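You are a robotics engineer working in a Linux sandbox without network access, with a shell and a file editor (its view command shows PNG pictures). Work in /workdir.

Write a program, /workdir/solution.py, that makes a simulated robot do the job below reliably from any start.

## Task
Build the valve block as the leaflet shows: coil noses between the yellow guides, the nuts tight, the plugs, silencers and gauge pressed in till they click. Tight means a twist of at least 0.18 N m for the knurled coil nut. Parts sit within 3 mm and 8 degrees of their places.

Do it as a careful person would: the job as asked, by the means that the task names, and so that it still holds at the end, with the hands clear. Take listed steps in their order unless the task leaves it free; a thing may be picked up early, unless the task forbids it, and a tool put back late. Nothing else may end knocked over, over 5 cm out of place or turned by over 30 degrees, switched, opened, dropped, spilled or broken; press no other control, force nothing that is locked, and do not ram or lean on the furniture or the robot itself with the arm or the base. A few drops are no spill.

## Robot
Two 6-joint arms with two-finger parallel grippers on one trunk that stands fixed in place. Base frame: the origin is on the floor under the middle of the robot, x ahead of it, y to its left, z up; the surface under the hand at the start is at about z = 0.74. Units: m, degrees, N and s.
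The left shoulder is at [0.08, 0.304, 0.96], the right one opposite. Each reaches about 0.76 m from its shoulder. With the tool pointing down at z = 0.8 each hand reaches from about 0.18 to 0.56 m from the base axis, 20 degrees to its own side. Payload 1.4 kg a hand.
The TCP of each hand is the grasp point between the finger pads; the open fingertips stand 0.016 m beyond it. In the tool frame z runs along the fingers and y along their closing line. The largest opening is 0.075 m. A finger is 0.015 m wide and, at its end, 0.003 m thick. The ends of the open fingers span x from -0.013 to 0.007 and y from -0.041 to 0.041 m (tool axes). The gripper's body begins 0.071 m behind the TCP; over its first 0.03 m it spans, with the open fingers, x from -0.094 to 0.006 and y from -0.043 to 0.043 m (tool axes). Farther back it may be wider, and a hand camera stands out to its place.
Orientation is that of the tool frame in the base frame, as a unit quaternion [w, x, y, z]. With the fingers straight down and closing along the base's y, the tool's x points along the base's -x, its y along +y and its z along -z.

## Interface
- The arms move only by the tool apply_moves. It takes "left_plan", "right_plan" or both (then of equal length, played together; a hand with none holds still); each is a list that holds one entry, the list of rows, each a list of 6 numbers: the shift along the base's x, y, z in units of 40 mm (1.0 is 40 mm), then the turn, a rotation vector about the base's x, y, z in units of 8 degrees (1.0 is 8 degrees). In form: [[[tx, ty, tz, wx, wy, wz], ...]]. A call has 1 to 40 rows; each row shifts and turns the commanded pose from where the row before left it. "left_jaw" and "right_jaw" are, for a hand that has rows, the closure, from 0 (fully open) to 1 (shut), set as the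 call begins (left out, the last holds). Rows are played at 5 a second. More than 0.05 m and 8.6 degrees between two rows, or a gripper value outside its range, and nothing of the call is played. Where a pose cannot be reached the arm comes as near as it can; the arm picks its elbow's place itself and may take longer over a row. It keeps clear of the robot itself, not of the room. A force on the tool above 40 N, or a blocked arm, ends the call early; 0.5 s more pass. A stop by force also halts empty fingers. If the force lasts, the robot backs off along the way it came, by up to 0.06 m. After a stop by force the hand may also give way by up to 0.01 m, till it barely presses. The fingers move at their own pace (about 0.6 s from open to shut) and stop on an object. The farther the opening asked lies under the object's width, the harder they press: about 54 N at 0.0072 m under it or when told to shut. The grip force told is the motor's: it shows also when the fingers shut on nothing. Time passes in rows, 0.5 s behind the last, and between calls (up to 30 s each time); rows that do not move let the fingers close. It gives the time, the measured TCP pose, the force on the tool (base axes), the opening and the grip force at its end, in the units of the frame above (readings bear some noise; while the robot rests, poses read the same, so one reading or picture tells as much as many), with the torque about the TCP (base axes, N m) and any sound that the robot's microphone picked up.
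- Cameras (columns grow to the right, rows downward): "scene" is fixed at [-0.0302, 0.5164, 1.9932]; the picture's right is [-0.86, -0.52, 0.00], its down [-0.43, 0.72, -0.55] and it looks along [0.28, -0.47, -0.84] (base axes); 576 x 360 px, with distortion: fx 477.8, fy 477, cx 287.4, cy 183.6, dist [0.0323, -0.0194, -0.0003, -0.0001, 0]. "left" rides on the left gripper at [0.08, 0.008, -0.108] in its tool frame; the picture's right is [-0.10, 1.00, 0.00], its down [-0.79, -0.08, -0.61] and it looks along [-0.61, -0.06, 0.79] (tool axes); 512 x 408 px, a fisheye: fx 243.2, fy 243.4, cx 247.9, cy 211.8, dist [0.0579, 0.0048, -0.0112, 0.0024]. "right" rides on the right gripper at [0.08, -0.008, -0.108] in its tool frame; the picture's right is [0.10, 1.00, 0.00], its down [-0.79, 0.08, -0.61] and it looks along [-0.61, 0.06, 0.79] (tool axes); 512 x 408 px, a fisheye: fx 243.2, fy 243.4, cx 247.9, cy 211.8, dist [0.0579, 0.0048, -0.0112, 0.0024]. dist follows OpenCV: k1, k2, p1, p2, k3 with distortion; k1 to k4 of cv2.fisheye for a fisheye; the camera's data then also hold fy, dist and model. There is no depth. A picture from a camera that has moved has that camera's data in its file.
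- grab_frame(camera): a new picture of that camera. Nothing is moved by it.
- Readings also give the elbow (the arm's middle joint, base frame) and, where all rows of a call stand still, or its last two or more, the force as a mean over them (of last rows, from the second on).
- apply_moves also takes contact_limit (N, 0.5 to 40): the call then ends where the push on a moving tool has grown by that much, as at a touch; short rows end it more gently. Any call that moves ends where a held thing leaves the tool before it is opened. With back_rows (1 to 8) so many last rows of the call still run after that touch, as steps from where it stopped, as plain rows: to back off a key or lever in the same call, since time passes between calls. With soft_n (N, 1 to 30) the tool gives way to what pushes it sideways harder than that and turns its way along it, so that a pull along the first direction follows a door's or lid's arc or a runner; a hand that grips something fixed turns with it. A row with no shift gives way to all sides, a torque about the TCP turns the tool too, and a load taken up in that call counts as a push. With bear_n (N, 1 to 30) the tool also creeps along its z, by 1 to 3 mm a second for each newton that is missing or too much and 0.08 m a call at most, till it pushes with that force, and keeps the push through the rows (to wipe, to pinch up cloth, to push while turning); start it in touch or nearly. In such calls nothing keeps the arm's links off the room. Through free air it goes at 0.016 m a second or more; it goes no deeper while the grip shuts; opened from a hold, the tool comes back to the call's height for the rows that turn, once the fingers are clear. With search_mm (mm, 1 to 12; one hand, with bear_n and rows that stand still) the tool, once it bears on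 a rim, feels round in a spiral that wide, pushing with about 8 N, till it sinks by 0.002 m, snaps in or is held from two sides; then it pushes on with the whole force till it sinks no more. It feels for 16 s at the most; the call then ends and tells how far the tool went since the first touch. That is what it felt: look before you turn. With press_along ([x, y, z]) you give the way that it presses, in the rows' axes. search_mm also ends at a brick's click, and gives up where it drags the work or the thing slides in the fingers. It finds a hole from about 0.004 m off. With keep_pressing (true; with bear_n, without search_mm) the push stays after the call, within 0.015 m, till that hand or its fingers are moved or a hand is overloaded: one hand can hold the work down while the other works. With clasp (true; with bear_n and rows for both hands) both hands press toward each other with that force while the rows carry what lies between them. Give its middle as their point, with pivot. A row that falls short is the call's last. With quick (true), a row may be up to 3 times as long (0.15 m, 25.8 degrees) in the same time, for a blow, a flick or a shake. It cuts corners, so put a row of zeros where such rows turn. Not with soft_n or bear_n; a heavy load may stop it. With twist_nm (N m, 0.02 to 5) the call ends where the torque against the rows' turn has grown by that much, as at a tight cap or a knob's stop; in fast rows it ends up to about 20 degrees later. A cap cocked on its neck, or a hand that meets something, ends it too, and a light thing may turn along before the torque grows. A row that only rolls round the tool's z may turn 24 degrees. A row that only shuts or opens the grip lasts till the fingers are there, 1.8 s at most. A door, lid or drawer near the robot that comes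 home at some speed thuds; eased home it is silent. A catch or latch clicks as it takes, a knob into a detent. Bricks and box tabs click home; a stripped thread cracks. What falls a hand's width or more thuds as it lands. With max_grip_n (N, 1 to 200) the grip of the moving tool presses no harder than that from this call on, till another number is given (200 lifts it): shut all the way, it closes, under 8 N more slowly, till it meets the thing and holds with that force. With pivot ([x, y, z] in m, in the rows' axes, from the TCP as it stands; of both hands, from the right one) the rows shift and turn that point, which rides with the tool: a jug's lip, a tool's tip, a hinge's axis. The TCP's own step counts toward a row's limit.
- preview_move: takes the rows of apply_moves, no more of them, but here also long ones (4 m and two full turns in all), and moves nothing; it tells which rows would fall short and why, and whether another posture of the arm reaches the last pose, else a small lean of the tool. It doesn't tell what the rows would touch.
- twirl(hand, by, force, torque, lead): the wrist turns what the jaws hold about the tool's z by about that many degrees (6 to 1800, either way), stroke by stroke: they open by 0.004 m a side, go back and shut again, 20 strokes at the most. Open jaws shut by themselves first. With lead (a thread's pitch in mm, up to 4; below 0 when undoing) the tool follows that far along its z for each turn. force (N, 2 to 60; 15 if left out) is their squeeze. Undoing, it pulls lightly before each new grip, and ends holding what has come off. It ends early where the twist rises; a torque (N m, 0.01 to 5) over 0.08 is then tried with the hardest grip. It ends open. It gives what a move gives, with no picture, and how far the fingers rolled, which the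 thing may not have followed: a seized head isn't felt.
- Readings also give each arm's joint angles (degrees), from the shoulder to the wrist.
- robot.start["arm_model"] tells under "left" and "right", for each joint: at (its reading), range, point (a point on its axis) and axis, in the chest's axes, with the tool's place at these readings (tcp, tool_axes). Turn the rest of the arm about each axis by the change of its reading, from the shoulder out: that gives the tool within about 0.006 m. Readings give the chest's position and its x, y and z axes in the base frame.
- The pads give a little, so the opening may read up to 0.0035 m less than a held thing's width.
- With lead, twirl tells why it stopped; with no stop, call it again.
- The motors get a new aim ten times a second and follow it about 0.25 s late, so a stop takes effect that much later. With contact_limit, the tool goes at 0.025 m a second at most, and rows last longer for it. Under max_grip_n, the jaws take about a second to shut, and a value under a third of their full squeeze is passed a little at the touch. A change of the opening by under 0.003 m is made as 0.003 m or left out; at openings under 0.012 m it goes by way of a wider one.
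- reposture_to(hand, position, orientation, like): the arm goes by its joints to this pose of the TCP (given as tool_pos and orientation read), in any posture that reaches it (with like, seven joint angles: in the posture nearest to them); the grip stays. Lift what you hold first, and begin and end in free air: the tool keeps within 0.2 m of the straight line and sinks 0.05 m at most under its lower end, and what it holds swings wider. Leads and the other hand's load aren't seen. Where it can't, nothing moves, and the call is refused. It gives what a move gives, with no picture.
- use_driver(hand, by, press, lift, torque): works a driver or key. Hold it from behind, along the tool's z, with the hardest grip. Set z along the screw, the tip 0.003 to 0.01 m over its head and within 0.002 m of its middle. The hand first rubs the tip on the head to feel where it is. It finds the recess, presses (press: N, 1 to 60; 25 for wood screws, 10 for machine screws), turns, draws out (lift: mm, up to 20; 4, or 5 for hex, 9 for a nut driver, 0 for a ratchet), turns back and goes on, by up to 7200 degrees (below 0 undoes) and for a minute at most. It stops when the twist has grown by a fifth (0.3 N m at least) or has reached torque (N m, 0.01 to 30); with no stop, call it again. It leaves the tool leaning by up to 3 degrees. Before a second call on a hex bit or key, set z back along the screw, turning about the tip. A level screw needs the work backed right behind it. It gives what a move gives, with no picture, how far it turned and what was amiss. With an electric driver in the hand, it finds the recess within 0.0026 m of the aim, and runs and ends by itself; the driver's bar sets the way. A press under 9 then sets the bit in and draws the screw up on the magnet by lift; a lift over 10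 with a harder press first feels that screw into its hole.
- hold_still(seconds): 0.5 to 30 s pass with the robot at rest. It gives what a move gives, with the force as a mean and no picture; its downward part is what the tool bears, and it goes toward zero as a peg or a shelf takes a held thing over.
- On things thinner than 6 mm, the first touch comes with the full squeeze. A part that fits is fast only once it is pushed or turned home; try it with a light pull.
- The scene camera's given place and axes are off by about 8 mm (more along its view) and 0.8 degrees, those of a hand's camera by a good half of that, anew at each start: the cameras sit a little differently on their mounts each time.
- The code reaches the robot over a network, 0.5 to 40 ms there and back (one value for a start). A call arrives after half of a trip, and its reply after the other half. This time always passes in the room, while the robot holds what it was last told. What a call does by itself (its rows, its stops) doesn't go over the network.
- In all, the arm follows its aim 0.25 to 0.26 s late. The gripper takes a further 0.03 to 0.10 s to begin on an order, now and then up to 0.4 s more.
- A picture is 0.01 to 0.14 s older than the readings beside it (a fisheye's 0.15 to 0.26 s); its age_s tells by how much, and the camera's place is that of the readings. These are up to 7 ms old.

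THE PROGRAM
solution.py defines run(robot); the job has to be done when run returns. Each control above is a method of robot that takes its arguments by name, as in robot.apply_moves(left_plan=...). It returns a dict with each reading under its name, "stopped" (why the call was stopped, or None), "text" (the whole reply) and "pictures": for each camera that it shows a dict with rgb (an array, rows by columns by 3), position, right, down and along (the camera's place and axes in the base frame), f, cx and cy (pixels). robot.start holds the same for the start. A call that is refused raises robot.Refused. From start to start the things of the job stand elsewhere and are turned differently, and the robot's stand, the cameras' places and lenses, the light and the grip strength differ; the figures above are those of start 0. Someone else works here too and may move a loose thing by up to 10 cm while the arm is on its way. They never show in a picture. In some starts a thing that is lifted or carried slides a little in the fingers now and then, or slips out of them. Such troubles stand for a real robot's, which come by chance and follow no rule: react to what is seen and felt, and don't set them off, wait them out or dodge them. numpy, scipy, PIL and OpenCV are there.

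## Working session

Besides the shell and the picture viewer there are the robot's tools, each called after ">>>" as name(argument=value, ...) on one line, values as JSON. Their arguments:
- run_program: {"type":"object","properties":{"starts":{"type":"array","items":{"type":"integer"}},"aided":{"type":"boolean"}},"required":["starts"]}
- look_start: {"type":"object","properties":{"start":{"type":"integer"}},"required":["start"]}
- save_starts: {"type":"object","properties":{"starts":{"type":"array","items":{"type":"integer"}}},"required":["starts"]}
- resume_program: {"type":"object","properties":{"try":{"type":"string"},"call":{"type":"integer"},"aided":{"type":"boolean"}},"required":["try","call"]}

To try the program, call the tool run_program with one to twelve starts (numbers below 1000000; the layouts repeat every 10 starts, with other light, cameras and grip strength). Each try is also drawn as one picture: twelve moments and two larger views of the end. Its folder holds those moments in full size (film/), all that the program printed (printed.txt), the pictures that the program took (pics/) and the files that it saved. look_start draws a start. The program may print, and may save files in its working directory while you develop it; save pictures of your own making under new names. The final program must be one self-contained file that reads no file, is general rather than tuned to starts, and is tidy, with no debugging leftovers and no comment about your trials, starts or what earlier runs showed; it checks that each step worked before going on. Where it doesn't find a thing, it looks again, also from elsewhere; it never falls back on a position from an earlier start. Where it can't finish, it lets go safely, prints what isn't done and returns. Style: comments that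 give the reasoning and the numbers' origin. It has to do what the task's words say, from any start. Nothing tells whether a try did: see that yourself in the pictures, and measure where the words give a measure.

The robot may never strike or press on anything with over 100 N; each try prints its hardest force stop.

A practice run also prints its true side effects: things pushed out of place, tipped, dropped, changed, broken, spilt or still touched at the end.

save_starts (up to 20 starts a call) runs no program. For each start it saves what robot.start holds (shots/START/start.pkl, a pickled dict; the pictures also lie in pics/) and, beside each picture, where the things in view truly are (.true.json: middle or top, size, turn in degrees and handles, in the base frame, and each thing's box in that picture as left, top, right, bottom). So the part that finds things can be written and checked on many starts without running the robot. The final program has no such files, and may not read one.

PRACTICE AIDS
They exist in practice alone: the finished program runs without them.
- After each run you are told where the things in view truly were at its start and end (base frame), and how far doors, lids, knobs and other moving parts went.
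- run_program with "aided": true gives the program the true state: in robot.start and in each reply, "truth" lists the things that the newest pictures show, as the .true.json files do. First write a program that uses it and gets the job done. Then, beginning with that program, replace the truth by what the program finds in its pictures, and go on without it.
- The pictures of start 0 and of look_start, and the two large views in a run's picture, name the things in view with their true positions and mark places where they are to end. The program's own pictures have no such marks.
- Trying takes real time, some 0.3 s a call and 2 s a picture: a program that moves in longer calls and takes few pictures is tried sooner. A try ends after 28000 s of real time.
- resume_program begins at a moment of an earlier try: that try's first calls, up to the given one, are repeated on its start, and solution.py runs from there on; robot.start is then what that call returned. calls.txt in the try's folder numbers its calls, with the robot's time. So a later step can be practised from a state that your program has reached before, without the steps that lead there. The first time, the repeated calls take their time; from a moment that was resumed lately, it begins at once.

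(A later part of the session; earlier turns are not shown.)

```bash
cd /workdir; cat src/25_search.py src/30_things.py
```

```text
# ---------------------------------------------------------------------------
# Finding things by their colours.  Edges give a place to a fraction of a
# millimetre, but only from nearby; colours find it from anywhere.
# ---------------------------------------------------------------------------

def tones(rgb):
    """Brightness and two colour ratios as logarithms, so that shade changes only the first."""
    log = np.log(rgb + 15)
    return np.stack([log.mean(-1), log[..., 0] - log[..., 2], log[..., 1] - (log[..., 0] + log[..., 2]) / 2], -1)


# A surface is a material seen either as a wall (even number) or from above (odd).
# The hand's shadow takes up to 0.3 off the brightness, and walls take on some of the bench's blue.
SURFACE_TONES = tones(np.stack([WALL_PALETTE, PALETTE], 1).reshape(-1, 3)) - (0.15, 0, 0)
SURFACE_SPREAD = np.stack([np.maximum(TONE_SPREAD, (0.3, 0.08, 0.025)), np.maximum(TONE_SPREAD, (0.3, 0, 0))], 1).reshape(-1, 3)


def surface_of(material, normal):
    return 2 * material + (normal[..., 2] > 0.5)


def likeness(tone, surface):
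    """The density of these tones on that surface; long tails allow for glints and shadows."""
    spread = SURFACE_SPREAD[surface]
    return (1 + (((tone - SURFACE_TONES[surface]) / spread) ** 2).sum(-1) / 8) ** -5.5 / spread.prod(-1)


def commonness(tone):
    """The density of these tones on any surface at all."""
    return np.mean([likeness(tone, s) for s in range(len(SURFACE_TONES))], axis=0) + 2


def search(view, scene, shape, places, reach, cell, count=4):
    """The best matches, as (score, pose), of the shape shifted level from any of these poses.

    The picture is flattened onto the level of the shape's middle, where a shift of the
    thing is a shift of its image.  `scene` is what else is known to be there.  The score
    is the mean gain in log likelihood over the thing's pixels, times their area in mm^2.
    """
    eye = view.pose[:3, 3]
    middle = np.mean([carry(p, UP * shape.height / 2) for p in places], axis=0)
    corners = np.vstack([carry(p, shape.corners) for p in places])
    if eye[2] < corners[:, 2].max() + 15:
        return []
    cover = eye + (corners - eye) * ((middle[2] - eye[2]) / (corners[:, 2:] - eye[2])) - middle
    half, slide = np.ceil(np.abs(cover[:, :2]).max(0) / cell).astype(int) + 3, int(np.ceil(reach / cell))
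    x, y = (np.arange(-n - slide, n + slide + 1) * cell for n in half)
    ground = middle + np.stack([*np.meshgrid(x, y, indexing="ij"), np.zeros((len(x), len(y)))], -1)
    pixels, rays = view.project(ground), unit(ground - eye)
    tone, seen = tones(view.sample(pixels, view.rgb)), view.sees(pixels)
    depth, material, normal, _ = cast(view, scene, rays.reshape(-1, 3))
    known, common = likeness(tone, surface_of(material, normal).reshape(seen.shape)), commonness(tone)
    seen &= depth.reshape(seen.shape) > norm(ground - eye) - 1.5 * shape.bound

    @functools.lru_cache(None)
    def evidence(surface):
        """Without the thing, a pixel shows the known scene or something unknown, at even odds."""
        like = known if surface is None else likeness(tone, surface)
        return (np.log((0.9 * like + 0.1 * common) / (0.5 * known + 0.5 * common)) * seen).astype(np.float32)

    window = rays[slide:len(x) - slide, slide:len(y) - slide]
    matches = []
    for place in places:
        turn = place[:3, :3]
        distance, material, normal = shape.cast((eye - place[:3, 3]) @ turn, window.reshape(-1, 3) @ turn)
        inside = np.isfinite(distance).reshape(window.shape[:2]).astype(np.uint8)
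        surfaces = surface_of(material, normal @ turn.T).reshape(inside.shape)
        masks = {s: inside * (surfaces == s) for s in np.unique(surfaces[inside > 0])}
        masks[None] = cv2.dilate(inside, np.ones((7, 7))) - cv2.dilate(inside, np.ones((3, 3)))
        score = sum(cv2.matchTemplate(evidence(s), mask.astype(np.float32), cv2.TM_CCORR) for s, mask in masks.items())
        peaks = np.argwhere(score == cv2.dilate(score, np.ones((7, 7))))
        for i, j in peaks[np.argsort(-score[tuple(peaks.T)])[:count]]:
            matches.append((score[i, j] * cell ** 2, shifted(place, ((i - slide) * cell, (j - slide) * cell, 0))))
    return sorted(matches, key=lambda match: -match[0])


def distinct(matches, distance, angle, count):
    """The best matches that differ from each other in place or in turn."""
    kept = []
    for score, place in matches:
        gaps = [difference(place, other) for _, other in kept]
        if all(norm(gap[:3]) > distance or norm(gap[3:]) > angle for gap in gaps):
            kept.append((score, place))
            if len(kept) == count:
                break
    return kept
# ---------------------------------------------------------------------------
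# The things of the job, measured from close-up pictures.  Each has its origin
# in the middle of its foot; a coil has it on the axis of its bore.
# ---------------------------------------------------------------------------

VALVES = (-58.0, 0.0, 58.0)      # x of the three valves along the manifold
STEM_Y, SOCKET_Y = 26.2, -38.0
EXHAUSTS = ((118.3, 3.1), (118.3, 43.1))
GAUGE_PORT = (-118.1, 22.1)
NESTS = (-60.0, 0.0, 60.0)       # x of the places along a holder
HOLDER_PLATE = slab(0, 0, 88, 64, (1.5, 10), "grey")
LEAFLET_ON_STAND = pose((0, 0, 6), rotation((0, 30 * DEG, 0)))
BENCH_TOP = 740.0


def well(x, y, outer, inner, z, material):
    """The four walls of a rectangular socket."""
    mid, half = np.add(outer, inner) / 2, np.subtract(outer, inner) / 2
    return ([slab(x + s * mid[0], y, half[0], outer[1], z, material) for s in (-1, 1)]
            + [slab(x, y + s * mid[1], outer[0], half[1], z, material) for s in (-1, 1)])


def manifold_solids():
    solids = [slab(0, 0, 150, 66, (0, 10), "plate"),
              box((-86.9, 86.9), (-57.1, -10.6), (10, 41), "grey"),
              box((-94.4, 94.4), (-10.6, 56.5), (10, 40.7), "alu"),
              box((-137.5, 137.5), (-10.6, 56.5), (10, 32.5), "alu"),
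              rod(*GAUGE_PORT, 9.5, (32.5, 44.3), "brass"), rod(*GAUGE_PORT, 9.5, (44.3, 47), "black"),
              rod(*GAUGE_PORT, 6, mark(47), "hole")]
    solids += [rod(x, -43.1, 4, mark(13.1), "alu") for x in (-125.1, 125.1)]
    for port in EXHAUSTS:
        solids += [rod(*port, 8.5, (32.5, 45.7), "brass"), rod(*port, 8.6, (45.7, 46.2), "blue"),
                   rod(*port, 3.85, mark(46.2), "hole")]
    for x in VALVES:
        solids += [box((x - 15.7, x + 15.7), (-8.3, 53.5), (40.7, 62.7), "alu"),
                   rod(x, STEM_Y, 4.7, (62.7, 87.4), "steel"), rod(x, STEM_Y, 4.2, (87.4, 101.4), "steel")]
        solids += [slab(x + s * 10.2, 4.6, 2.25, 4.8, (62.7, 71.3), "yellow") for s in (-1, 1)]
        solids += [rod(x + s * 10, 49, 1.3, mark(63), "hole") for s in (-1, 1)]
        solids += well(x, SOCKET_Y, (10.3, 7.3), (7.3, 4.3), (41, 49.3), "black")
    return solids


def fittings_holder_solids():
    solids = [HOLDER_PLATE]
    for x in NESTS:
        solids += well(x, -35.8, (11, 8), (8.2, 5.1), (10, 17.8), "grey")
        solids.append(rod(x, 30.5, 9.2 if x > 0 else 8.3, (10, 24.5), "grey"))
    return solids


SHAPES = {
    "manifold": Shape(manifold_solids()),
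    "fittings holder": Shape(fittings_holder_solids()),
    "solenoid holder": Shape([HOLDER_PLATE] + [rod(x, y, 3.6, (10, 18), "grey") for x in NESTS for y in (-35.5, 36)]),
    "holder": Shape([HOLDER_PLATE]),
    "leaflet": Shape([slab(1, 0, 1, 211, (0, 302), "white")]),
    "coil": Shape([box((-12, 12), (-15.2, 14.8), (0, 29.5), "black"), box((-6.9, 6.9), (-27.7, -15.2), (1, 21.8), "grey"),
                   rod(0, 0, 4.95, mark(29.5), "hole")]
                  + [box(mark(s * 12), (-10.5, 10.5), (6.9, 24), "label") for s in (-1, 1)]),
    "nut": Shape([rod(0, 0, 12.8, (5.2, 16.3), "yellow"), rod(0, 0, 6.1, (0, 5.2), "yellow"),
                  rod(0, 0, 4.3, mark(16.3), "hole")]),
    "plug": Shape([slab(0, 0, 10.5, 7.7, (8, 26.8), "orange"), slab(0, 0, 7.2, 4.2, (0, 8), "black"),
                   rod(0, 0, 3, mark(28.4), "lamp")]),
    "silencer": Shape([rod(0, 0, 7.8, (19.4, 45), "white"), rod(0, 0, 7.9, (14.4, 19.4), "blue"),
                       rod(0, 0, 3.7, (0, 14.4), "blue")]),
    "gauge": Shape([rod(0, 0, 19.7, (24, 42.5), "black"), rod(0, 0, 18, mark(42.5), "white"),
                    rod(0, 0, 6, (0, 24), "brass")]),
}
```

```bash
cd /workdir; cat src/40_kinematics.py src/45_hand.py src/50_arm.py
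```

```text
# ---------------------------------------------------------------------------
# The arm's geometry.  Joint angles (rad) are: azimuth, three pitches, the
# wrist's lean out of the arm's plane, and the roll.  Everything takes stacks.
# ---------------------------------------------------------------------------

# From robot.start["arm_model"]: link lengths, the forearm's kink, and the TCP
# as seen from the point where the last two axes cross.
SHOULDER_OUT, UPPER_ARM, FOREARM, WRIST_DROP, KINK = 20.0, 264.0, 252.2, 74.0, 13.76 * DEG
TCP_FROM_WRIST = np.array([44.0, 0.0, 166.0])
JOINT_LOW = np.array([-140, -88, 24, -88, -88, -118]) * DEG     # the elbow is kept 10 degrees short of straight
JOINT_HIGH = np.array([140, 118, 175, 88, 88, 118]) * DEG


def _plane(azimuth):
    c, s = np.cos(azimuth), np.sin(azimuth)
    return np.stack([c, s, 0 * c], -1), np.stack([-s, c, 0 * c], -1)


def _pitched(out, pitch):
    return out * np.sin(pitch)[..., None] + UP * np.cos(pitch)[..., None]


def forward(shoulder, q):
    """The tool's pose, and a point on each joint's axis with its direction."""
    q = np.moveaxis(np.asarray(q, float), -1, 0)
    out, side = _plane(q[0])
    pitch = q[1] + q[2] + q[3]
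    root = shoulder + SHOULDER_OUT * out
    elbow = root + UPPER_ARM * _pitched(out, q[1])
    knuckle = elbow + FOREARM * _pitched(out, q[1] + q[2] - KINK)
    ahead, back = _pitched(out, pitch), _pitched(out, pitch + np.pi / 2)
    wrist = knuckle + WRIST_DROP * ahead
    z = ahead * np.cos(q[4])[..., None] + side * np.sin(q[4])[..., None]
    x = back * np.cos(q[5])[..., None] + np.cross(z, back) * np.sin(q[5])[..., None]
    tool = np.zeros(q.shape[1:] + (4, 4))
    tool[..., :3, :] = np.stack([x, np.cross(z, x), z, wrist + TCP_FROM_WRIST[0] * x + TCP_FROM_WRIST[2] * z], -1)
    tool[..., 3, 3] = 1
    points = np.stack([shoulder + 0 * out, root, elbow, knuckle, wrist, wrist], -2)
    return tool, points, np.stack([UP + 0 * out, side, side, side, -back, z], -2)


def joints_for(shoulder, tool):
    """Elbow-up joint angles for tool poses; out of reach, the elbow's is beyond its range."""
    x, z = tool[..., :3, 0], tool[..., :3, 2]
    wrist = tool[..., :3, 3] - tool[..., :3, :3] @ TCP_FROM_WRIST - shoulder
    azimuth = np.arctan2(wrist[..., 1], wrist[..., 0])
    out, side = _plane(azimuth)
    lean = np.arcsin(np.clip((z * side).sum(-1), -1, 1))
    pitch = np.arctan2((z * out).sum(-1), z[..., 2]) % (2 * np.pi)
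    back = _pitched(out, pitch + np.pi / 2)
    roll = np.arctan2((x * np.cross(z, back)).sum(-1), (x * back).sum(-1))
    span = wrist - SHOULDER_OUT * out - WRIST_DROP * _pitched(out, pitch)
    cosine = ((span ** 2).sum(-1) - UPPER_ARM ** 2 - FOREARM ** 2) / (2 * UPPER_ARM * FOREARM)
    bend = np.arccos(np.clip(cosine, -1, 1)) - np.maximum(cosine - 1, 0)
    upper = (np.arctan2((span * out).sum(-1), span[..., 2])
             - np.arctan2(FOREARM * np.sin(bend), UPPER_ARM + FOREARM * np.cos(bend)))
    return np.stack([azimuth, upper, bend + KINK, pitch - upper - bend - KINK, lean, roll], -1)


def within_limits(q):
    """The nearest allowed angles; an elbow that is bent more keeps the wrist's direction and the hand's pitch."""
    short = np.maximum(JOINT_LOW[2] - q[..., 2:3], 0)
    return np.clip(q + short * (0, -0.49, 1, -0.51, 0, 0), JOINT_LOW, JOINT_HIGH)


def jacobian(points, axes, at):
    """Shift of the point `at` (first three rows) and turn (last three) per radian of each joint."""
    return np.swapaxes(np.concatenate([np.cross(axes, at[..., None, :] - points), axes], -1), -1, -2)


class Calibration:
    """Where the tool truly is for given joint readings, learnt from what the camera sees.

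    The readings' error is nearly all a constant offset of each joint, together with a shift
    and lean of the whole arm.  About 0.7 mm and 0.15 degrees remain, which `local` takes
    up around the place of the last picture.
    """

    PRIOR = np.r_[np.array([8, 2, 2, 3, 3, 3]) * DEG, 40, 40, 8, 0.7 * DEG, 0.7 * DEG]
    REMAINDER = np.diag(np.r_[[0.8] * 3, [0.17 * DEG] * 3] ** 2)

    def __init__(self, shoulder, mount):
        self.shoulder, self.mount = shoulder, mount
        self.error, self.covariance = np.zeros(11), np.diag(self.PRIOR ** 2)
        self.base, self.local = np.eye(4), np.eye(4)
        self.sightings = []

    def tool(self, q):
        return self.local @ self.base @ forward(self.shoulder, q + self.error[:6])[0]

    def joints(self, tool):
        return joints_for(self.shoulder, inverse(self.local @ self.base) @ tool) - self.error[:6]

    def _camera(self, q):
        """The camera's pose without `local`, and how it moves with each error."""
        tool, points, axes = forward(self.shoulder, q + self.error[:6])
        camera = tool @ self.mount
        lean = jacobian(np.tile(self.shoulder, (2, 1)), np.eye(3)[:2], camera[:3, 3])
        return self.base @ camera, np.c_[jacobian(points, axes, camera[:3, 3]), np.eye(6)[:, :3], lean]

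    def camera(self, q):
        """The camera's likeliest pose and its covariance."""
        camera, rows = self._camera(q)
        return self.local @ camera, rows @ self.covariance @ rows.T + self.REMAINDER

    def learn(self, q, camera, information):
        """Take in a camera pose that a picture gave, and fit the errors to all such sightings."""
        weight = information @ np.linalg.inv(np.eye(6) + self.REMAINDER @ information)
        # Near repeats tell nothing new; the newest stands for them.
        self.sightings = [s for s in self.sightings if np.abs(s[0] - q).max() > 4 * DEG] + [(q, camera, weight)]
        for _ in range(3):
            normal = np.diag(self.PRIOR ** -2)
            gradient = -normal @ self.error
            for joints, seen, weight in self.sightings:
                expected, rows = self._camera(joints)
                miss = difference(seen, expected)
                trust = weight / (1 + miss @ weight @ miss / 200) if len(self.sightings) > 4 else weight
                normal, gradient = normal + rows.T @ trust @ rows, gradient + rows.T @ trust @ miss
            self.covariance = np.linalg.inv(normal)
            self.error = self.error + self.covariance @ gradient
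            self.base = shifted(turned(np.eye(4), np.r_[self.error[9:], 0], self.shoulder), self.error[6:9])
        self.local = camera @ inverse(self._camera(q)[0])
# ---------------------------------------------------------------------------
# The hand as its own camera sees it.  Figures are the right hand's, in the tool
# frame, measured from pictures at several openings; the left is its mirror image.
# ---------------------------------------------------------------------------

FULL_OPENING = 75.0
# Corners of a finger, with y counted outward from its pad.
TIP, KNEE = np.array([7.38, 2.73, 15.5]), np.array([7.4, 7.51, -11.66])
HIP, ROOT = np.array([7.87, 24.48, -53.9]), np.array([9.97, 22.57, -62.22])
BACK_TIP, BACK_ROOT = np.array([-4.98, -0.46, 13.19]), np.array([-52.25, 2.36, -38.28])
# Edges of the open gripper's rack and housing that show between the fingers.
HOUSING_EDGES = np.array([[[9.38, -6.39, -64.82], [9.21, -24.59, -64.69]],
                          [[7.45, -2.67, -73.77], [5.51, -2.5, -70.16]],
                          [[1.01, 9.33, -70.64], [1.96, -1.84, -71.12]]])


def on_finger(points, opening, finger):
    return (np.asarray(points, float) + (0, opening / 2, 0)) * (1, finger, 1)


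def between(a, b, count):
    return a + np.linspace(0, 1, count)[:, None] * (np.asarray(b) - a)


def hand_outline(mirror):
    """Points on the open hand's outline, with directions such that the dark side is the same."""
    lines = [(*edge, count, 1) for edge, count in zip(HOUSING_EDGES, (8, 4, 6))]
    for finger in (1, -1):
        tip, knee, hip, root, back, heel = on_finger([TIP, KNEE, HIP, ROOT, BACK_TIP, BACK_ROOT], FULL_OPENING, finger)
        lines += [(tip, knee, 8, -finger), (knee, hip, 10, -finger), (hip, root, 3, -finger),
                  (0.85 * heel + 0.15 * back, back, 12, -finger)]
    flip = np.array([1, mirror, 1])
    return (np.vstack([between(a, b, count + 2)[1:-1] for a, b, count, _ in lines]) * flip,
            np.vstack([np.tile(unit(b - a) * sense * mirror, (count, 1)) for a, b, count, sense in lines]) * flip)


def find_mount(pictures, nominal, mirror):
    """The camera's true pose in the tool frame, from where the open fingers show in its pictures."""
    views = [View(picture) for picture in pictures]
    points, along = hand_outline(mirror)
    steps = np.arange(-12, 12.1, 1.5)
    shifts = np.stack(np.meshgrid(steps, steps, steps), -1).reshape(-1, 3)
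    contrast = 0
    for view in views:
        view.pose = nominal
        across = unit(view.project(points + 0.5 * along) - view.project(points)) @ QUARTER_TURN
        pixels, light = view.project(points - shifts[:, None]), np.log(view.image[..., 0] + 10)
        contrast += np.clip(view.sample(pixels + 2.5 * across, light) - view.sample(pixels - 2.5 * across, light),
                            -0.2, 0.5).mean(1)
    offset = np.r_[shifts[contrast.argmax()], 0, 0, 0]
    # The mounts scatter by about 4 mm and half a degree.
    prior = np.diag(1 / np.array([4, 4, 4, 0.008, 0.008, 0.008]) ** 2)
    for reach in (5, 3, 2, 1.5, 1.5):
        terms = []
        for view in views:
            view.pose = moved(nominal, offset)
            terms.append(edge_terms(view, points, along, np.tile([80.0, 0, 0], (len(points), 1)), reach))
        miss, clear, gain = (np.concatenate(term) for term in zip(*terms))
        rows = -np.c_[gain, np.cross(np.tile(points, (len(views), 1)) - views[0].pose[:3, 3], gain)]
        offset = offset + robust_step(rows, miss, 4 * clear / len(views), reach, prior, offset)[0]
    return moved(nominal, offset)


def hide_hand(view, mount, opening):
    """Take the hand's own pixels, and a rim of 2 px, out of what the view may use."""
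    waist = np.array([-28, 1, KNEE[2]])
    pieces = [[(10, y, z) for y in (-62, 62) for z in (-62, -140)] + [(-94, y, -62) for y in (-62, 62)]]
    for finger in (1, -1):
        pieces += [on_finger([TIP, KNEE, TIP * (1, 0, 1), KNEE * (1, 0, 1), BACK_TIP + (0, 0, 2.5), waist], opening, finger),
                   on_finger([KNEE, HIP, ROOT, KNEE * (1, 0, 1), ROOT * (1, 0, 1), waist, (-74, 3, ROOT[2])], opening, finger)]
    hand = np.zeros(view.free.shape, np.uint8)
    for corners in map(np.array, pieces):
        points = np.vstack([between(a, b, 5) for a in corners for b in corners])
        cv2.fillConvexPoly(hand, cv2.convexHull(np.rint(view.project_local(carry(inverse(mount), points))).astype(np.int32)), 1)
    view.free &= cv2.dilate(hand, cv2.getStructuringElement(cv2.MORPH_ELLIPSE, (5, 5))) == 0
# ---------------------------------------------------------------------------
# Moving an arm.  In plain rows the joints act as known springs, so a force can
# be set by where the command is put.
# ---------------------------------------------------------------------------

class Trouble(Exception):
    """A step did not come off; the job looks again and plans anew."""


# N mm per rad, from the force read while a hand was led against the bench.
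JOINT_STIFFNESS = np.array([80, 80, 80, 10, 10, 10]) * 1000.0
FULL_SQUEEZE = 200      # this number lifts the limit on the grip


def hand_down(azimuth, tilt):
    """The tool's axes with a level closing line, the fingers tilted from straight down toward an azimuth."""
    return rotation(UP * azimuth) @ rotation((0, -tilt, 0)) @ np.diag([-1.0, 1.0, -1.0])


class Arm:
    def __init__(self, robot, side):
        self.robot, self.side = robot, side
        self.mirror = 1 if side == "right" else -1
        model = robot.start["arm_model"][side]
        self.shoulder = 1000 * (np.array(robot.start["chest position"]) + (*model["point"][0][:2], model["point"][1][2]))
        self.held, self.grip = None, None      # the part in the fingers, and its pose in the tool frame
        self.gain, self.heard = None, ""
        self._read(robot.start)
        self.first_picture = robot.start["pictures"][side]
        self.calibration = Calibration(self.shoulder, inverse(self.reading) @ View(self.first_picture).pose)
        self.rebase()

    def _call(self, control, **arguments):
        try:
            reply = control(**arguments)
        except self.robot.Refused as refusal:
            raise Trouble(f"refused: {refusal}") from None
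        self._read(reply)
        return reply

    def _read(self, reply):
        w, x, y, z = reply[self.side + "_orientation"]
        self.reading = pose(1000 * np.array(reply[self.side + "_tool_pos"]), Rotation.from_quat([x, y, z, w]).as_matrix())
        self.q = joints_for(self.shoulder, self.reading)
        self.opening = 1000 * reply[self.side + "_width"]
        self.force = np.array(reply[self.side + "_wrist_force"])
        self.moment = np.array(reply[self.side + "_moment"])
        self.joint_angles = reply[self.side + "_joint angles"]
        self.heard += " ".join(line for line in reply["text"].splitlines() if line.startswith("heard"))
        if self.held:
            self.held.pose = self.tool @ self.grip

    def rebase(self):
        """Rows are steps from the command, which is not told; sending the arm to where it is makes it known."""
        self.command = self.reading
        x, y, z, w = Rotation.from_matrix(self.command[:3, :3]).as_quat()
        self._call(self.robot.reposture_to, hand=self.side, position=list(self.command[:3, 3] / 1000),
                   orientation=[w, x, y, z], like=self.joint_angles)

    @property
    def tool(self):
        return self.calibration.tool(self.q)

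    @property
    def aim(self):
        """The commanded joint angles."""
        return joints_for(self.shoulder, self.command)

    def play(self, path, opening=None, **options):
        """Command these joint angles, one set to a row; too long a step is split.

        Gives False where a limit on the twist ended the move; any other stop is trouble.
        """
        poses = [self.command]
        for goal in forward(self.shoulder, within_limits(np.array(path)))[0]:
            start, step = poses[-1], difference(goal, poses[-1])
            count = int(max(norm(step[:3]) / 45, norm(step[3:]) / (8.4 * DEG))) + 1
            poses += [blend(start, goal, (k + 1) / count) for k in range(count)]
        if opening is not None:
            options[self.side + "_jaw"] = float(np.clip(1 - opening / FULL_OPENING, 0, 1))
        for first in range(0, len(poses) - 1, 40):
            batch = poses[first:first + 41]
            rows = [(difference(b, a) / np.repeat([40, 8 * DEG], 3)).round(7).tolist() for a, b in zip(batch, batch[1:])]
            stopped = self._call(self.robot.apply_moves, **{self.side + "_plan": [rows]}, **options)["stopped"]
            self.command = batch[-1]
            if stopped:
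                self.rebase()
                if "twist_nm" in options and ("twist" in stopped or "torque" in stopped):
                    return False
                raise Trouble(stopped)
        return True

    def set_opening(self, opening, squeeze=FULL_SQUEEZE):
        self.play([self.q], opening, max_grip_n=squeeze)

    def line(self, *goals, step=10.0):
        """Joint angles along straight lines from the tool's pose through these, `step` mm apart."""
        start, tools = self.tool, []
        for goal in goals:
            way = difference(goal, start)
            count = int(max(norm(way[:3]), 200 * norm(way[3:])) / step) + 1
            tools += [blend(start, goal, (k + 1) / count) for k in range(count)]
            start = goal
        return self.calibration.joints(np.array(tools))

    def glide(self, *goals, step=10.0, opening=None):
        """Two still rows at the end let the arm come to rest before a picture is taken."""
        path = self.line(*goals, step=step)
        self.play([*path, path[-1], path[-1]], opening)

    def settle(self, goal, point, across, along, tries=4):
        """Bring a point of the tool frame within these distances (level, upright) of its goal.

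        The joints stick and slip by about a millimetre, so this takes a few goes.
        """
        for _ in range(tries):
            miss = carry(goal, point) - carry(self.tool, point)
            if norm(miss[:2]) < across and abs(miss[2]) < along:
                return
            wanted = self.calibration.joints(goal)
            self.play([wanted + np.clip(self.aim - self.q, -0.8 * DEG, 0.8 * DEG)] * 2)

    def bearing(self, q, force):
        """The command at which the held part's foot, at joint angles q, pushes down with this force."""
        tool, points, axes = forward(self.shoulder, q + self.calibration.error[:6])
        return q - force * jacobian(points, axes, carry(tool, self.grip[:3, 3]))[2] / JOINT_STIFFNESS

    def press(self, goal, force, step=2.0):
        """Lower the held part to this pose of the tool, push with a force, and ease off to 2 N.

        The joints that move it sideways keep their strain, so that they stay put.
        """
        path = self.line(goal, step=step) + np.clip(self.aim - self.q, -0.3 * DEG, 0.3 * DEG) * (1, 0, 0, 0, 1, 1)
        forces = [*np.linspace(0, force, int(force / 4) + 3)[1:], force, force, force, force / 2 + 1, 2, 2]
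        self.play([*path, *(self.bearing(path[-1], f) for f in forces)])

    def feel_in(self, force, reach):
        """Let the robot feel for the hole under the held part and push it in with this force."""
        down = -UP @ (self.calibration.local @ self.calibration.base)[:3, :3]
        self._call(self.robot.apply_moves, **{self.side + "_plan": [[[0] * 6] * 3]}, bear_n=force, search_mm=reach,
                   press_along=down.tolist())
        self.rebase()

    def picture(self):
        return self.robot.grab_frame(camera=self.side)["pictures"][self.side]

    def meet_camera(self, pictures):
        """Learn the camera's colours from a picture of the bench, and its place from the open fingers."""
        self.gain = View(pictures[0]).gain
        self.calibration.mount = find_mount([self.first_picture, *pictures], self.calibration.mount, self.mirror)

    def view(self, picture, q, opening):
        """The picture with its camera where the calibration puts it, and that place's covariance."""
        view = View(picture, self.gain)
        hide_hand(view, self.calibration.mount, opening)
        view.pose, covariance = self.calibration.camera(q)
        return view, covariance
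```

```bash
cd /workdir; cat src/60_world.py
```

```text
# ---------------------------------------------------------------------------
# What is where.  The manifold is bolted down and ties the two arms' pictures
# together; all else is loose and is fitted anew in every picture.
# ---------------------------------------------------------------------------

STOCK = {"solenoid holder": {"coil": 3, "nut": 3}, "fittings holder": {"plug": 3, "silencer": 2, "gauge": 1}}
# The y of each kind's row of places on its holder.
ROWS = {"coil": 36.0, "nut": -35.5, "plug": -35.8, "silencer": 30.5, "gauge": 30.5}
# After what turn about its own axis a part looks the same; 0 for a round one.
PERIOD = {"coil": 2 * np.pi, "nut": 0, "plug": np.pi, "silencer": 0, "gauge": 0}
# The ways a part can come to rest, as turns (degrees) from upright about its own x and y.
# The nut and the gauge can also lean on their rim and their shank.
RESTS = {kind: [pose(matrix=rotation(np.r_[turn, 0] * DEG)) for turn in [(0, 0), *turns, (0, 180)]] for kind, turns in {
    "coil": [(0, 90), (0, -90), (-90, 0), (90, 0)], "nut": [(0, 38), (0, 90)], "plug": [(0, 90), (90, 0)],
    "silencer": [(0, 90)], "gauge": [(0, 60), (0, 90)]}.items()}
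# Heights of the level faces that a part can rest on: valves, block, its ends, plates and bench.
FLOORS = BENCH_TOP + np.array([62.7, 41, 32.5, 10, 0])
# Rightly placed, a model finds over 0.6 of its edge points; wrongly, under 0.3, or half
# where one corner of a holder fits.
MATCHED, HOLDER_MATCHED = 0.45, 0.55
LEVEL = spread((4, 4, 0), (0, 0, 2))
MAP_CELL = 10.0
MAP = np.stack(np.meshgrid(np.arange(200, 800, MAP_CELL), np.arange(-900, 901, MAP_CELL), [BENCH_TOP], indexing="ij"), -1)[:, :, 0]


def attitudes(kind, rests, step):
    """The part in each of these rests and at every turn that looks different, its middle at the origin."""
    shape, found = SHAPES[kind], []
    for rest in rests:
        period = PERIOD[kind] if abs(rest[2, 2]) > 0.99 else 2 * np.pi
        found += [upright(0, 0, 0, a) @ rest @ pose(-UP * shape.height / 2) for a in np.arange(0, period or 1e-3, step * DEG)]
    return found


def at_level(shape, place, level):
    """The pose, raised or lowered till the shape's lowest point is at this height."""
    return shifted(place, UP * (level + shape.depth(place[2, :3]) - place[2, 3]))


def within_work_area(point):
    return MAP[0, 0, 0] < point[0] < MAP[-1, 0, 0]


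class World:
    def __init__(self):
        self.manifold, self.leaflet = None, None
        self.holders, self.parts = [], []
        self.bare = np.zeros(MAP.shape[:2], bool)      # where bare bench has been seen

    def scene(self, *without):
        return [b for b in (self.manifold, self.leaflet, *self.holders, *self.parts)
                if b and b not in without and b.state != "lost"]

    def loose(self, kind=None):
        return [part for part in self.parts if part.state == "loose" and kind in (None, part.name)]

    def holder_under(self, point):
        """No part is so slim that it could stand on the bench within 4 mm of a holder."""
        for holder in self.holders:
            if (np.abs(carry(inverse(holder.pose), point)[:2]) < holder.shape.half[0, :2] + 4).all():
                return holder
        return None

    def riders(self, holder):
        return [part for part in self.loose() if self.holder_under(part.middle) is holder]

    def floor_at(self, point):
        shape, spot = self.manifold.shape, carry(inverse(self.manifold.pose), point)
        under = (np.abs(spot - shape.middle) < shape.half)[:, :2].all(1) & (shape.half[:, :2].min(1) > 12)
        return BENCH_TOP + max([10 * bool(self.holder_under(point)), *shape.high[under, 2]])

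    def find_manifold(self, view, around, yaws, reach):
        """Its pose as this view has it, with the camera's height and lean put right; or None."""
        shape, camera = SHAPES["manifold"], view.pose
        for _, place in distinct(search(view, [], shape, [around @ upright(0, 0, 0, a) for a in yaws], reach, 6), 30, 0.4, 6):
            finer = search(view, [], shape, [place @ upright(0, 0, 0, a * DEG) for a in (-8, -4, 0, 4, 8)], 24, 3)
            body = Body("manifold", shape, finer[0][1])
            share, count, information = fit(view, [body], {body: FIXED}, spread([15] * 3, [4] * 3), (6, 5, 4, 3, 2, 1.5))
            if share[body] > 0.55 and count[body] > 300:
                return body.pose, information
            view.pose = camera
        return None

    def anchor(self, arm, view, q):
        """Calibrate an arm from a view of the manifold, which is first searched for."""
        if self.manifold:
            found = self.find_manifold(view, self.manifold.pose, np.array([-10, 0, 10]) * DEG, 100)
        else:
            found = self.find_manifold(view, upright(500, 0, BENCH_TOP), np.arange(0, 360, 10) * DEG, 380)
        if found:
            self.manifold = self.manifold or Body("manifold", SHAPES["manifold"], found[0])
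            change = self.manifold.pose @ inverse(found[0])
            view.pose, turn = change @ view.pose, block_diag(change[:3, :3], change[:3, :3])
            arm.calibration.learn(q, view.pose, turn @ found[1] @ turn.T)
        return bool(found)

    def find_leaflet(self, views):
        """The leaflet is white just inside its border and darker just outside."""
        def border(grow):
            half, top = 211 + grow, 302 + grow
            return carry(LEAFLET_ON_STAND, np.vstack([between((0, -half, -grow), np.array((0, half, -grow)), 24)] + [
                between((0, s * half, 0), np.array((0, s * half, top)), 12) for s in (-1, 1)]))

        best = np.array([720.0, self.manifold.position[1], 0.0])
        for span, grow in (((160, 240, 16 * DEG), 14), ((25, 35, 4 * DEG), 4)):
            trials = best + span * np.stack(np.meshgrid(*(np.linspace(-1, 1, n) for n in (21, 21, 7))), -1).reshape(-1, 3)
            places, score = np.array([upright(x, y, BENCH_TOP, yaw) for x, y, yaw in trials]), 0
            for view in views:
                inner, outer = (view.project(border(g) @ np.swapaxes(places[:, :3, :3], 1, 2) + places[:, None, :3, 3])
                                for g in (-grow, grow))
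                step = np.log((view.sample(inner, view.rgb)[..., 0] + 15) / (view.sample(outer, view.rgb)[..., 0] + 15))
                white = view.sample(inner, view.rgb)[..., 0] > 135
                score = score + (np.clip(step, -0.3, 0.5) * (white & view.sees(inner) & view.sees(outer))).sum(1)
            best = trials[score.argmax()]
        if score.max() > 10:
            self.leaflet = Body("leaflet", SHAPES["leaflet"], upright(*best[:2], BENCH_TOP, best[2]) @ LEAFLET_ON_STAND)

    def map_bench(self, view):
        pixels = view.project(MAP)
        tone = tones(view.sample(pixels, view.rgb))
        self.bare |= view.sees(pixels) & (likeness(tone, 1) > 3 * commonness(tone))

    def bench_sides(self):
        """The y of the bench's right and left ends, as far as they were seen; a wall may stand there."""
        y = MAP[0, self.bare.sum(0) >= 12, 1]
        return (y.min(), y.max()) if len(y) else (-450.0, 450.0)

    def best_fit(self, view, body, matches, covariance, enough):
        """Put the body at the match whose edges fit best; False, and it stays, if none fits well enough."""
        scene, best = self.scene(body) + [body], (0, body.pose)
        for weight, place in matches:
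            body.pose = place
            share, count, _ = fit(view, scene, {body: covariance(body)}, None, (4, 3, 2, 1.5))
            if share[body] > enough and count[body] >= 20:
                best = max(best, (weight * share[body], body.pose), key=lambda entry: entry[0])
        body.pose = best[1]
        return best[0] > 0

    def find_holder(self, view, holder, around, yaws, reach):
        """Its grey changes much with the light, so its colour only proposes places and the edges decide."""
        matches = search(view, self.scene(holder, *self.parts), holder.shape,
                         [around @ upright(0, 0, 0, a) for a in yaws], reach, 4)
        # The grey rail along the bench's back looks much like a holder.
        matches = [(score, place) for score, place in matches if score > 1500 and within_work_area(place[:3, 3])
                   and all(norm(place[:3, 3] - other.position) > 120 for other in self.holders if other is not holder)]
        start = holder.pose
        if not self.best_fit(view, holder, [(score ** 0.2, place) for score, place in distinct(matches, 20, 0.3, 5)],
                             lambda body: spread((15, 15, 3), (1, 1, 5)), HOLDER_MATCHED):
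            return False
        found, holder.pose = holder.pose, start
        self.move_holder(holder, upright(*found[:2, 3], BENCH_TOP, yaw_of(found)))
        return True

    def find_holders(self, view):
        while len(self.holders) < len(STOCK):
            holder = Body("holder", SHAPES["holder"], np.eye(4))
            if not self.find_holder(view, holder, upright(500, view.pose[1, 3], BENCH_TOP), np.arange(0, 180, 7.5) * DEG, 380):
                break
            self.holders.append(holder)

    def put_to_rest(self, part):
        """Take out the lean and the height that one picture's errors gave a part."""
        if lean_of(part.pose) < 12 * DEG:
            part.pose = pose(part.middle, rotation(UP * yaw_of(part.pose))) @ pose(-UP * part.shape.height / 2)
            part.pose = at_level(part.shape, part.pose, self.floor_at(part.middle))

    def resting(self, part):
        """How a part may differ from its resting pose: it may lean on a peg or a rim."""
        if lean_of(part.pose) < 12 * DEG:
            return spread((4, 4, 0.4), (3, 3, 8) if part.name == "nut" else (0.7, 0.7, 8), part.pose[:3, :3].T)
        return spread((4, 4, 1.5), (5, 5, 8), part.pose[:3, :3].T)

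    def find_part(self, view, part, around, reach, fallen=False):
        """Search for a part within `reach` of a place; what is known to be there cannot be it."""
        scene, matches = self.scene(part), []
        turns = attitudes(part.name, RESTS[part.name], 20) if fallen else attitudes(part.name, RESTS[part.name][:1], 15)
        # The view of a tall thing changes with its place, so the area is searched in tiles.
        tiles = np.arange(-int(reach / 80 + 0.49), int(reach / 80 + 0.49) + 1) * 80
        for x, y in itertools.product(around[0] + tiles, around[1] + tiles):
            middle = np.array([x, y, self.floor_at((x, y, BENCH_TOP))])
            cell = max(1.2, norm(middle - view.pose[:3, 3]) / 240)
            places = [at_level(part.shape, shifted(turn, middle), middle[2]) for turn in turns]
            matches += search(view, scene, part.shape, places, min(reach, 44), cell, 2)
        matches = [(score, self.grounded(view, part, place)) for score, place in sorted(matches, key=lambda m: -m[0])[:80]
                   if score > 0.5 * part.shape.radius * part.shape.height]
        others = [other.middle for other in self.scene(part) if other.name in PERIOD]
        matches = [(score, place) for score, place in matches if (fallen or place[2, 3] < BENCH_TOP + 12)
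                   and all(norm(carry(place, UP * part.shape.height / 2) - other) > 13 for other in others)]
        return self.best_fit(view, part, distinct(matches, 6, 0.6, 10 if fallen else 4), self.resting, MATCHED)

    def grounded(self, view, part, place):
        """The pose, slid along the line of sight onto the first face that can bear it."""
        middle = carry(place, UP * part.shape.height / 2)
        sight = (middle - view.pose[:3, 3]) / (middle[2] - view.pose[2, 3])
        for level in FLOORS:
            slide = sight * (at_level(part.shape, place, level) - place)[2, 3]
            if self.floor_at(middle + slide) > level - 1:
                break
        return shifted(place, slide)

    def take_stock(self, view, holder):
        """Find the parts that are missing on and round a holder."""
        for kinds in STOCK.values() if holder.name == "holder" else [STOCK[holder.name]]:
            for kind, count in kinds.items():
                while sum(part.name == kind for part in self.parts) < count:
                    part = Body(kind, SHAPES[kind], holder.pose)
                    if not self.find_part(view, part, holder.position, 110):
                        break
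                    self.parts.append(part)

    def name_holder(self, holder):
        """Tell from the parts on a holder which one it is and which way round it stands."""
        on_it = self.riders(holder)
        if len(on_it) >= 3:
            holder.name = max(STOCK, key=lambda name: sum(part.name in STOCK[name] for part in on_it))
            holder.shape = SHAPES[holder.name]
            if sum(carry(inverse(holder.pose), part.position)[1] * ROWS[part.name] for part in on_it) < 0:
                holder.pose = holder.pose @ upright(0, 0, 0, np.pi)

    def in_view(self, view, body):
        """Near enough, and seen steeply enough, for the picture to tell its place to a millimetre."""
        offset = body.middle - view.pose[:3, 3]
        return (norm(offset) < 340 and norm(offset[:2]) < -2 * offset[2]
                and view.sees(view.project(carry(body.pose, body.shape.corners))).any())

    def move_holder(self, holder, place):
        """Move a holder, and with it the parts on it."""
        for part in self.riders(holder):
            part.pose = place @ inverse(holder.pose) @ part.pose
        holder.pose = place

    def track(self, arm, view, covariance):
        """Fit the camera to the manifold, and the holders to the picture; what does not match is left out."""
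        camera, known = view.pose, {holder: holder.pose for holder in self.holders if self.in_view(view, holder)}
        for holder in known:
            self.move_holder(holder, shifted(holder.pose, best_shift(view, self.scene(), [holder, *self.riders(holder)], 16)))
        free = {holder: LEVEL for holder in known} | {self.manifold: FIXED}
        for attempt in range(3):
            start = {body: body.pose for body in free}
            share, count, information = fit(view, self.scene(), free, covariance, (7, 5, 3, 2, 1.5))
            lost = [body for body in free if share[body] < MATCHED and count[body] > 0]
            fitted = {body: body.pose for body in free}
            for body in free:
                body.pose = start[body]
            if not lost:
                for holder in set(free) - {self.manifold}:
                    self.move_holder(holder, fitted[holder])
                arm.calibration.learn(arm.q, view.pose, information)
                return
            view.pose = camera
            for body in lost:
                if body is self.manifold:
                    found = not attempt and count[body] > 300 and self.anchor(arm, view, arm.q)
                    camera = view.pose
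                else:
                    self.move_holder(body, known[body])
                    found = not attempt and count[body] > 60 and self.find_holder(view, body, body.pose, np.arange(-40, 41, 8) * DEG, 130)
                if not found:
                    del free[body]
            if not free:
                return

    def check_parts(self, view):
        """Fit the loose parts in view; gives those that are still where they were."""
        near = [part for part in self.loose() if self.in_view(view, part)]
        if not near:
            return []
        for part in near:
            self.put_to_rest(part)
        before = {part: part.pose for part in near}
        share, count, _ = fit(view, self.scene(), {part: self.resting(part) for part in near}, None, (5, 3, 2, 1.5))
        seen = [part for part in near if share[part] > MATCHED + 0.05 and count[part] >= 20]
        for part in set(near) - set(seen):
            part.pose = before[part]
        return seen

    def check_grip(self, arm, view, level):
        """See how the held part lies between the pads; False if it does not show there.

        It can only slide in their plane and turn about the closing line.  One picture tells
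        little along the line of sight, so it helps to know the `level` of its foot.  Without
        that, the grip is kept unless the part has clearly slid, which it does downward.
        """
        part, tool = arm.held, arm.tool
        ahead = unit(np.cross(tool[:3, 1], UP))
        axes = part.pose[:3, :3].T @ np.c_[ahead, tool[:3, 1], np.cross(ahead, tool[:3, 1])]
        if level is None:
            start, looseness = part.pose, spread((1.2, 0.3, 3), (0.3, 3, 0.5), axes)
            trials = ((0, 0), (0, 4), (0, -4), (0, 8), (4, 2), (-4, 2), (0, 12), (5, 8), (-5, 8))
        else:
            start, looseness = at_level(part.shape, part.pose, level), spread((3, 0.3, 0.2), (0.3, 1, 0.5), axes)
            trials = ((0, 0), (3, 0), (-3, 0), (6, 0), (-6, 0))
        best = (0, start)
        for forth, down in trials:
            part.pose = shifted(start, forth * ahead - down * UP)
            share, _, _ = fit(view, self.scene(), {part: looseness}, None, (4, 3, 2, 1.5))
            best = max(best, (share[part] - 0.01 * np.hypot(forth, down), part.pose), key=lambda entry: entry[0])
            if best[0] > 0.6:
                break
        corners = [view.project(carry(place, part.shape.corners)) for place in (start, best[1])]
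        if best[0] > MATCHED - 0.05 and (level is not None or norm(corners[0] - corners[1]).max() > 1.5):
            arm.grip = inverse(tool) @ best[1]
        part.pose = tool @ arm.grip
        return bool(best[0] > MATCHED - 0.05)

    def look(self, arm, level=None):
        """Take a picture and bring the world up to date; gives the view and the parts seen in it."""
        view, covariance = arm.view(arm.picture(), arm.q, arm.opening)
        self.track(arm, view, covariance)
        if not arm.held:
            return view, self.check_parts(view)
        arm.held.pose = arm.tool @ arm.grip
        return view, [arm.held] * self.check_grip(arm, view, level)
```

```bash
cd /workdir; cat src/70_plan.py
```

```text
# ---------------------------------------------------------------------------
# Choosing grips and ways.  With the fingers straight down an arm reaches only
# about 500 mm, so far places need a tilted hand, and where no one grip suits
# both ends a part is set down on the bench in between and taken anew.
# ---------------------------------------------------------------------------

# The grip point's height on the part and its distance beyond the TCP; then, for each side
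# from which the part can be taken: the azimuth, the width there and the y of its middle.
HOLDS = {
    "coil": (19, 6, [(0, 42.5, -6.45), (90, 24, 0), (180, 42.5, -6.45), (270, 24, 0)]),
    "nut": (11, 9, [(0, 25.6, 0)]),
    "plug": (22.5, 7, [(0, 15.4, 0), (90, 21, 0)]),
    "silencer": (34, 3, [(0, 15.6, 0)]),
    "gauge": (33, 6, [(0, 39.4, 0)]),
}
TILTS = np.arange(-30, 62, 5) * DEG
# At this tilt an upright push passes through the soft wrist joints and does not bend them.
BEST_TILT = 13 * DEG
GAP = 11.0          # by how much the fingers open wider than a part
ROBOT_FRONT = 185.0     # the trunk's plate ends here


class Grip:
    """A way to hold a part: `tool` is the hand's pose in the part's frame."""

    def __init__(self, kind, azimuth, width, middle, tilt):
        height, depth, _ = HOLDS[kind]
        axes = hand_down(azimuth * DEG, tilt)
        self.tool, self.width, self.tilt = pose(np.array([0, middle, height]) - depth * axes[:, 2], axes), width, tilt


GRIPS = {kind: [Grip(kind, *side, tilt) for side in HOLDS[kind][2] for tilt in TILTS] for kind in HOLDS}


def alike(kind, place):
    """The poses that cannot be told from this one."""
    return np.array([place @ upright(0, 0, 0, a) for a in np.arange(0, 2 * np.pi - 1e-6, PERIOD[kind] or 10 * DEG)])


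def turned_like(kind, place, model):
    """Of the poses that cannot be told from `place`, the one whose turn is nearest to the model's."""
    turn = yaw_of(inverse(place) @ model)
    return place @ upright(0, 0, 0, turn - wrap(turn, PERIOD[kind]) if PERIOD[kind] else turn)


@functools.lru_cache(None)
def hand_balls(opening, mirror):
    """Balls (x, y, z, radius) that stand for the hand in the tool frame."""
    waist, heel, tip, back = np.array([-28, 2, -12]), np.array([-74, 3, -62]), TIP * (1, 0, 1), np.array([-5.5, 2.5, 15])
    blade = np.vstack([between(TIP, KNEE, 5), between(KNEE, HIP, 4)[1:], between(tip, KNEE * (1, 0, 1), 3),
                       between(back, waist, 5), between(waist, heel, 5)[1:], [(1, 3, 15.5), (-2, 5, 0), (-8, 6, -12),
                                                                              (-14, 11, -32), (-30, 12, -50)]])
    balls = [np.c_[on_finger(blade, opening, finger), np.zeros(len(blade))] for finger in (1, -1)]
    side = max(31, opening / 2 + 13)
    balls += [[(x, y, -75, 13) for x in (-82, -56, -30, -3) for y in (-side, 0, side)],
              [(86, -8 * mirror, -116, 24), (40, 0, -118, 12), (-44, 0, -125, 42), (-44, 0, -166, 48)]]
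    return np.vstack(balls)


def room(world, arm, tools, opening, without=(), load=None):
    """The least gap between the hand at each pose and what is known; `load` adds the balls of a held part."""
    balls = hand_balls(round(opening), arm.mirror)
    if load is not None:
        balls = np.vstack([balls, load])
    points = balls[:, :3] @ np.swapaxes(tools[:, :3, :3], 1, 2) + tools[:, None, :3, 3]
    right, left = world.bench_sides()
    gaps = np.minimum.reduce([points[..., 2] - BENCH_TOP, points[..., 1] - right - 25, left + 60 - points[..., 1],
                              np.maximum(points[..., 0] - ROBOT_FRONT, points[..., 2] - 900)])
    for body in world.scene(*without):
        local = carry(inverse(body.pose), points)
        outside = np.maximum(body.shape.corners[0] - local, local - body.shape.corners[-1]).max(-1)
        near = outside < balls[:, 3] + 25
        # The leaflet's place is known less well than the others'.
        gaps[near] = np.minimum(gaps[near], body.shape.clearance(local[near]) - 8 * (body is world.leaflet))
    return (gaps - balls[:, 3]).min(1)


def slack(arm, tools):
    """How far the joints stay from their limits at these poses."""
    q = arm.calibration.joints(tools)
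    return np.minimum(q - JOINT_LOW, JOINT_HIGH - q).min(-1)


def awkwardness(world, arm, tools, width, without, height):
    """A cost for coming straight down to each pose from this height; infinite where the hand cannot."""
    column = tools[:, None] + np.multiply.outer(np.linspace(0, height, 3), pose(UP) - np.eye(4))
    margin, cost = slack(arm, column).min(1), np.full(len(tools), np.inf)
    able = margin > 2 * DEG
    if able.any():
        gap = room(world, arm, column[able].reshape(-1, 4, 4), width + GAP, without).reshape(able.sum(), -1).min(1)
        gap = np.minimum(gap, room(world, arm, tools[able], width, without))
        cost[able] = np.where(gap > 1, 6 / np.clip(gap, 1, 12) + 6 * DEG / np.minimum(margin[able], 20 * DEG), np.inf)
    return cost


def grip_costs(world, arm, part, places, grips, height=28):
    """The awkwardness of each grip (columns) with the part at each of these places (rows)."""
    return np.stack([awkwardness(world, arm, places @ grip.tool, grip.width, [part], height)
                     for grip in grips], 1)


def free_spots(world, arms, count=5):
    """Places on the bare bench, well away from all things and its edges, that both arms reach best."""
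    roomy = cv2.erode(world.bare.astype(np.uint8), np.ones((9, 9)), borderValue=0) > 0
    spots = MAP[roomy & (MAP[..., 0] >= ROBOT_FRONT + 95)]
    gap = np.min([body.shape.clearance(carry(inverse(body.pose), spots)) for body in world.scene()], axis=0)
    cost = np.max([norm(spots[:, :2] - arm.shoulder[:2]) for arm in arms], axis=0) - 2 * np.minimum(gap, 90)
    best = sorted(((-c, pose(spot)) for c, spot in zip(cost[gap > 45], spots[gap > 45])), key=lambda entry: -entry[0])
    return [place for _, place in distinct(best, 110, 1, count)]


def plan_leg(world, arms, part, seat, seat_costs):
    """The next carry of a part toward its seat: (cost, arm, grip, the part's pose, where it goes).

    `seat_costs` gives, for each arm, the awkwardness of each grip at the seat.
    """
    grips, starts = GRIPS[part.name], alike(part.name, part.pose)
    taking = {arm: grip_costs(world, arm, part, starts, grips) for arm in arms}
    pressing = np.array([((grip.tilt - BEST_TILT) / (22 * DEG)) ** 2 for grip in grips])
    putting = {arm: seat_costs[arm] + pressing for arm in arms}
    options = [(arm, putting[arm], seat) for arm in arms]
    if min((taking[arm].min(0) + putting[arm]).min() for arm in arms) > 6:
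        for spot in free_spots(world, arms):
            places = alike("nut", spot)
            there = {arm: grip_costs(world, arm, part, places, grips) for arm in arms}
            onward = np.min([(there[arm] + putting[arm]).min(1) for arm in arms], axis=0)
            onward = np.tile(onward.reshape(len(starts), -1).min(0), len(starts))
            # A second carry takes time and is one more chance for a slip; a silencer stands on a thin stem.
            extra = 5 if part.name == "silencer" else 2.5
            options += [(arm, there[arm][k] + onward[k] + extra, place) for arm in arms for k, place in enumerate(places)]
    arm, rest, goal = min(options, key=lambda option: (taking[option[0]].min(0) + option[1]).min())
    start, grip = np.unravel_index((taking[arm] + rest).argmin(), taking[arm].shape)
    return (taking[arm] + rest).min(), arm, grips[grip], starts[start], goal


def load_balls(arm):
    if not arm.held:
        return None
    shape = arm.held.shape
    middles = np.vstack([shape.middle - shape.half * UP, shape.middle + shape.half * UP])
    ring = np.array([(1, 1, 0), (1, -1, 0), (-1, 1, 0), (-1, -1, 0)]) * 0.85
    points = (middles[:, None] + ring * np.tile(shape.half, (2, 1))[:, None]).reshape(-1, 3)
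    return np.c_[carry(arm.grip, points), np.zeros(len(points))]


def joint_line(a, b):
    """From a to b in steps that move the tool by about 25 mm."""
    return between(a, b, int(np.abs((b - a) / (3, 3, 4, 5, 6, 8)).max() / DEG) + 2)[1:]


def way(world, arm, goal, opening):
    """Joint angles that lead to the goal: up, across and down, no higher than needed."""
    def raised(tool, rise):
        return within_limits(arm.calibration.joints(shifted(tool, UP * rise)))

    def gaps(path):
        return room(world, arm, arm.calibration.tool(path), opening, [arm.held], load_balls(arm))

    start, best = arm.tool, (-np.inf, None)
    for up, down in sorted(itertools.product((0, 25, 50, 90, 140, 200), repeat=2), key=sum):
        first = [raised(start, rise) for rise in np.linspace(0, up, int(up / 20) + 2)[1:]] if up else [arm.q]
        last = [raised(goal, rise) for rise in np.linspace(down, 0, int(down / 20) + 2)] if down else [raised(goal, 0)]
        middle = joint_line(first[-1], last[0])
        # Moving fast, the arm trails and sags by up to 15 mm; on a short way it keeps closer.
        spare = gaps(middle).min() - min(18, 0.3 * norm(goal[:3, 3] - start[:3, 3]))
        if spare > best[0]:
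            best = (spare, np.vstack([first, middle, last[1:] + last[-1:] * 2]))
        if spare > 0:
            break
    if best[0] < -12:
        raise Trouble("no free way")
    return best[1]


def viewpoint(world, arm, point, distance, side=0.0):
    """A hand pose that shows the point above the fingers, as steeply as the arm can, from about that side."""
    toward = np.arctan2(*(point - arm.shoulder)[1::-1])
    choices = np.array(list(itertools.product(np.arange(-75, 76, 15), np.arange(-5, 60, 5), (1, 1.2, 1.5, 2, 2.6))))
    axes = np.array([hand_down(toward + turn * DEG, tilt * DEG) for turn, tilt, _ in choices])
    # This direction of the tool frame lies midway between the fingertips and the picture's top.
    sight = np.array([-0.3, 0, 0.954]) * distance * choices[:, 2:] + arm.calibration.mount[:3, 3]
    tools = np.array([pose(point - r @ s, r) for r, s in zip(axes, sight)])
    cost = np.abs(choices[:, 0] - side) / 20 + np.abs(choices[:, 1] - 5) / 15 + 5 * (choices[:, 2] - 1)
    able = slack(arm, tools) > 3 * DEG
    able[able] = room(world, arm, tools[able], FULL_OPENING, [arm.held], load_balls(arm)) > 22
    if not able.any():
        raise Trouble("no place to look from")
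    return tools[able][cost[able].argmin()]
```

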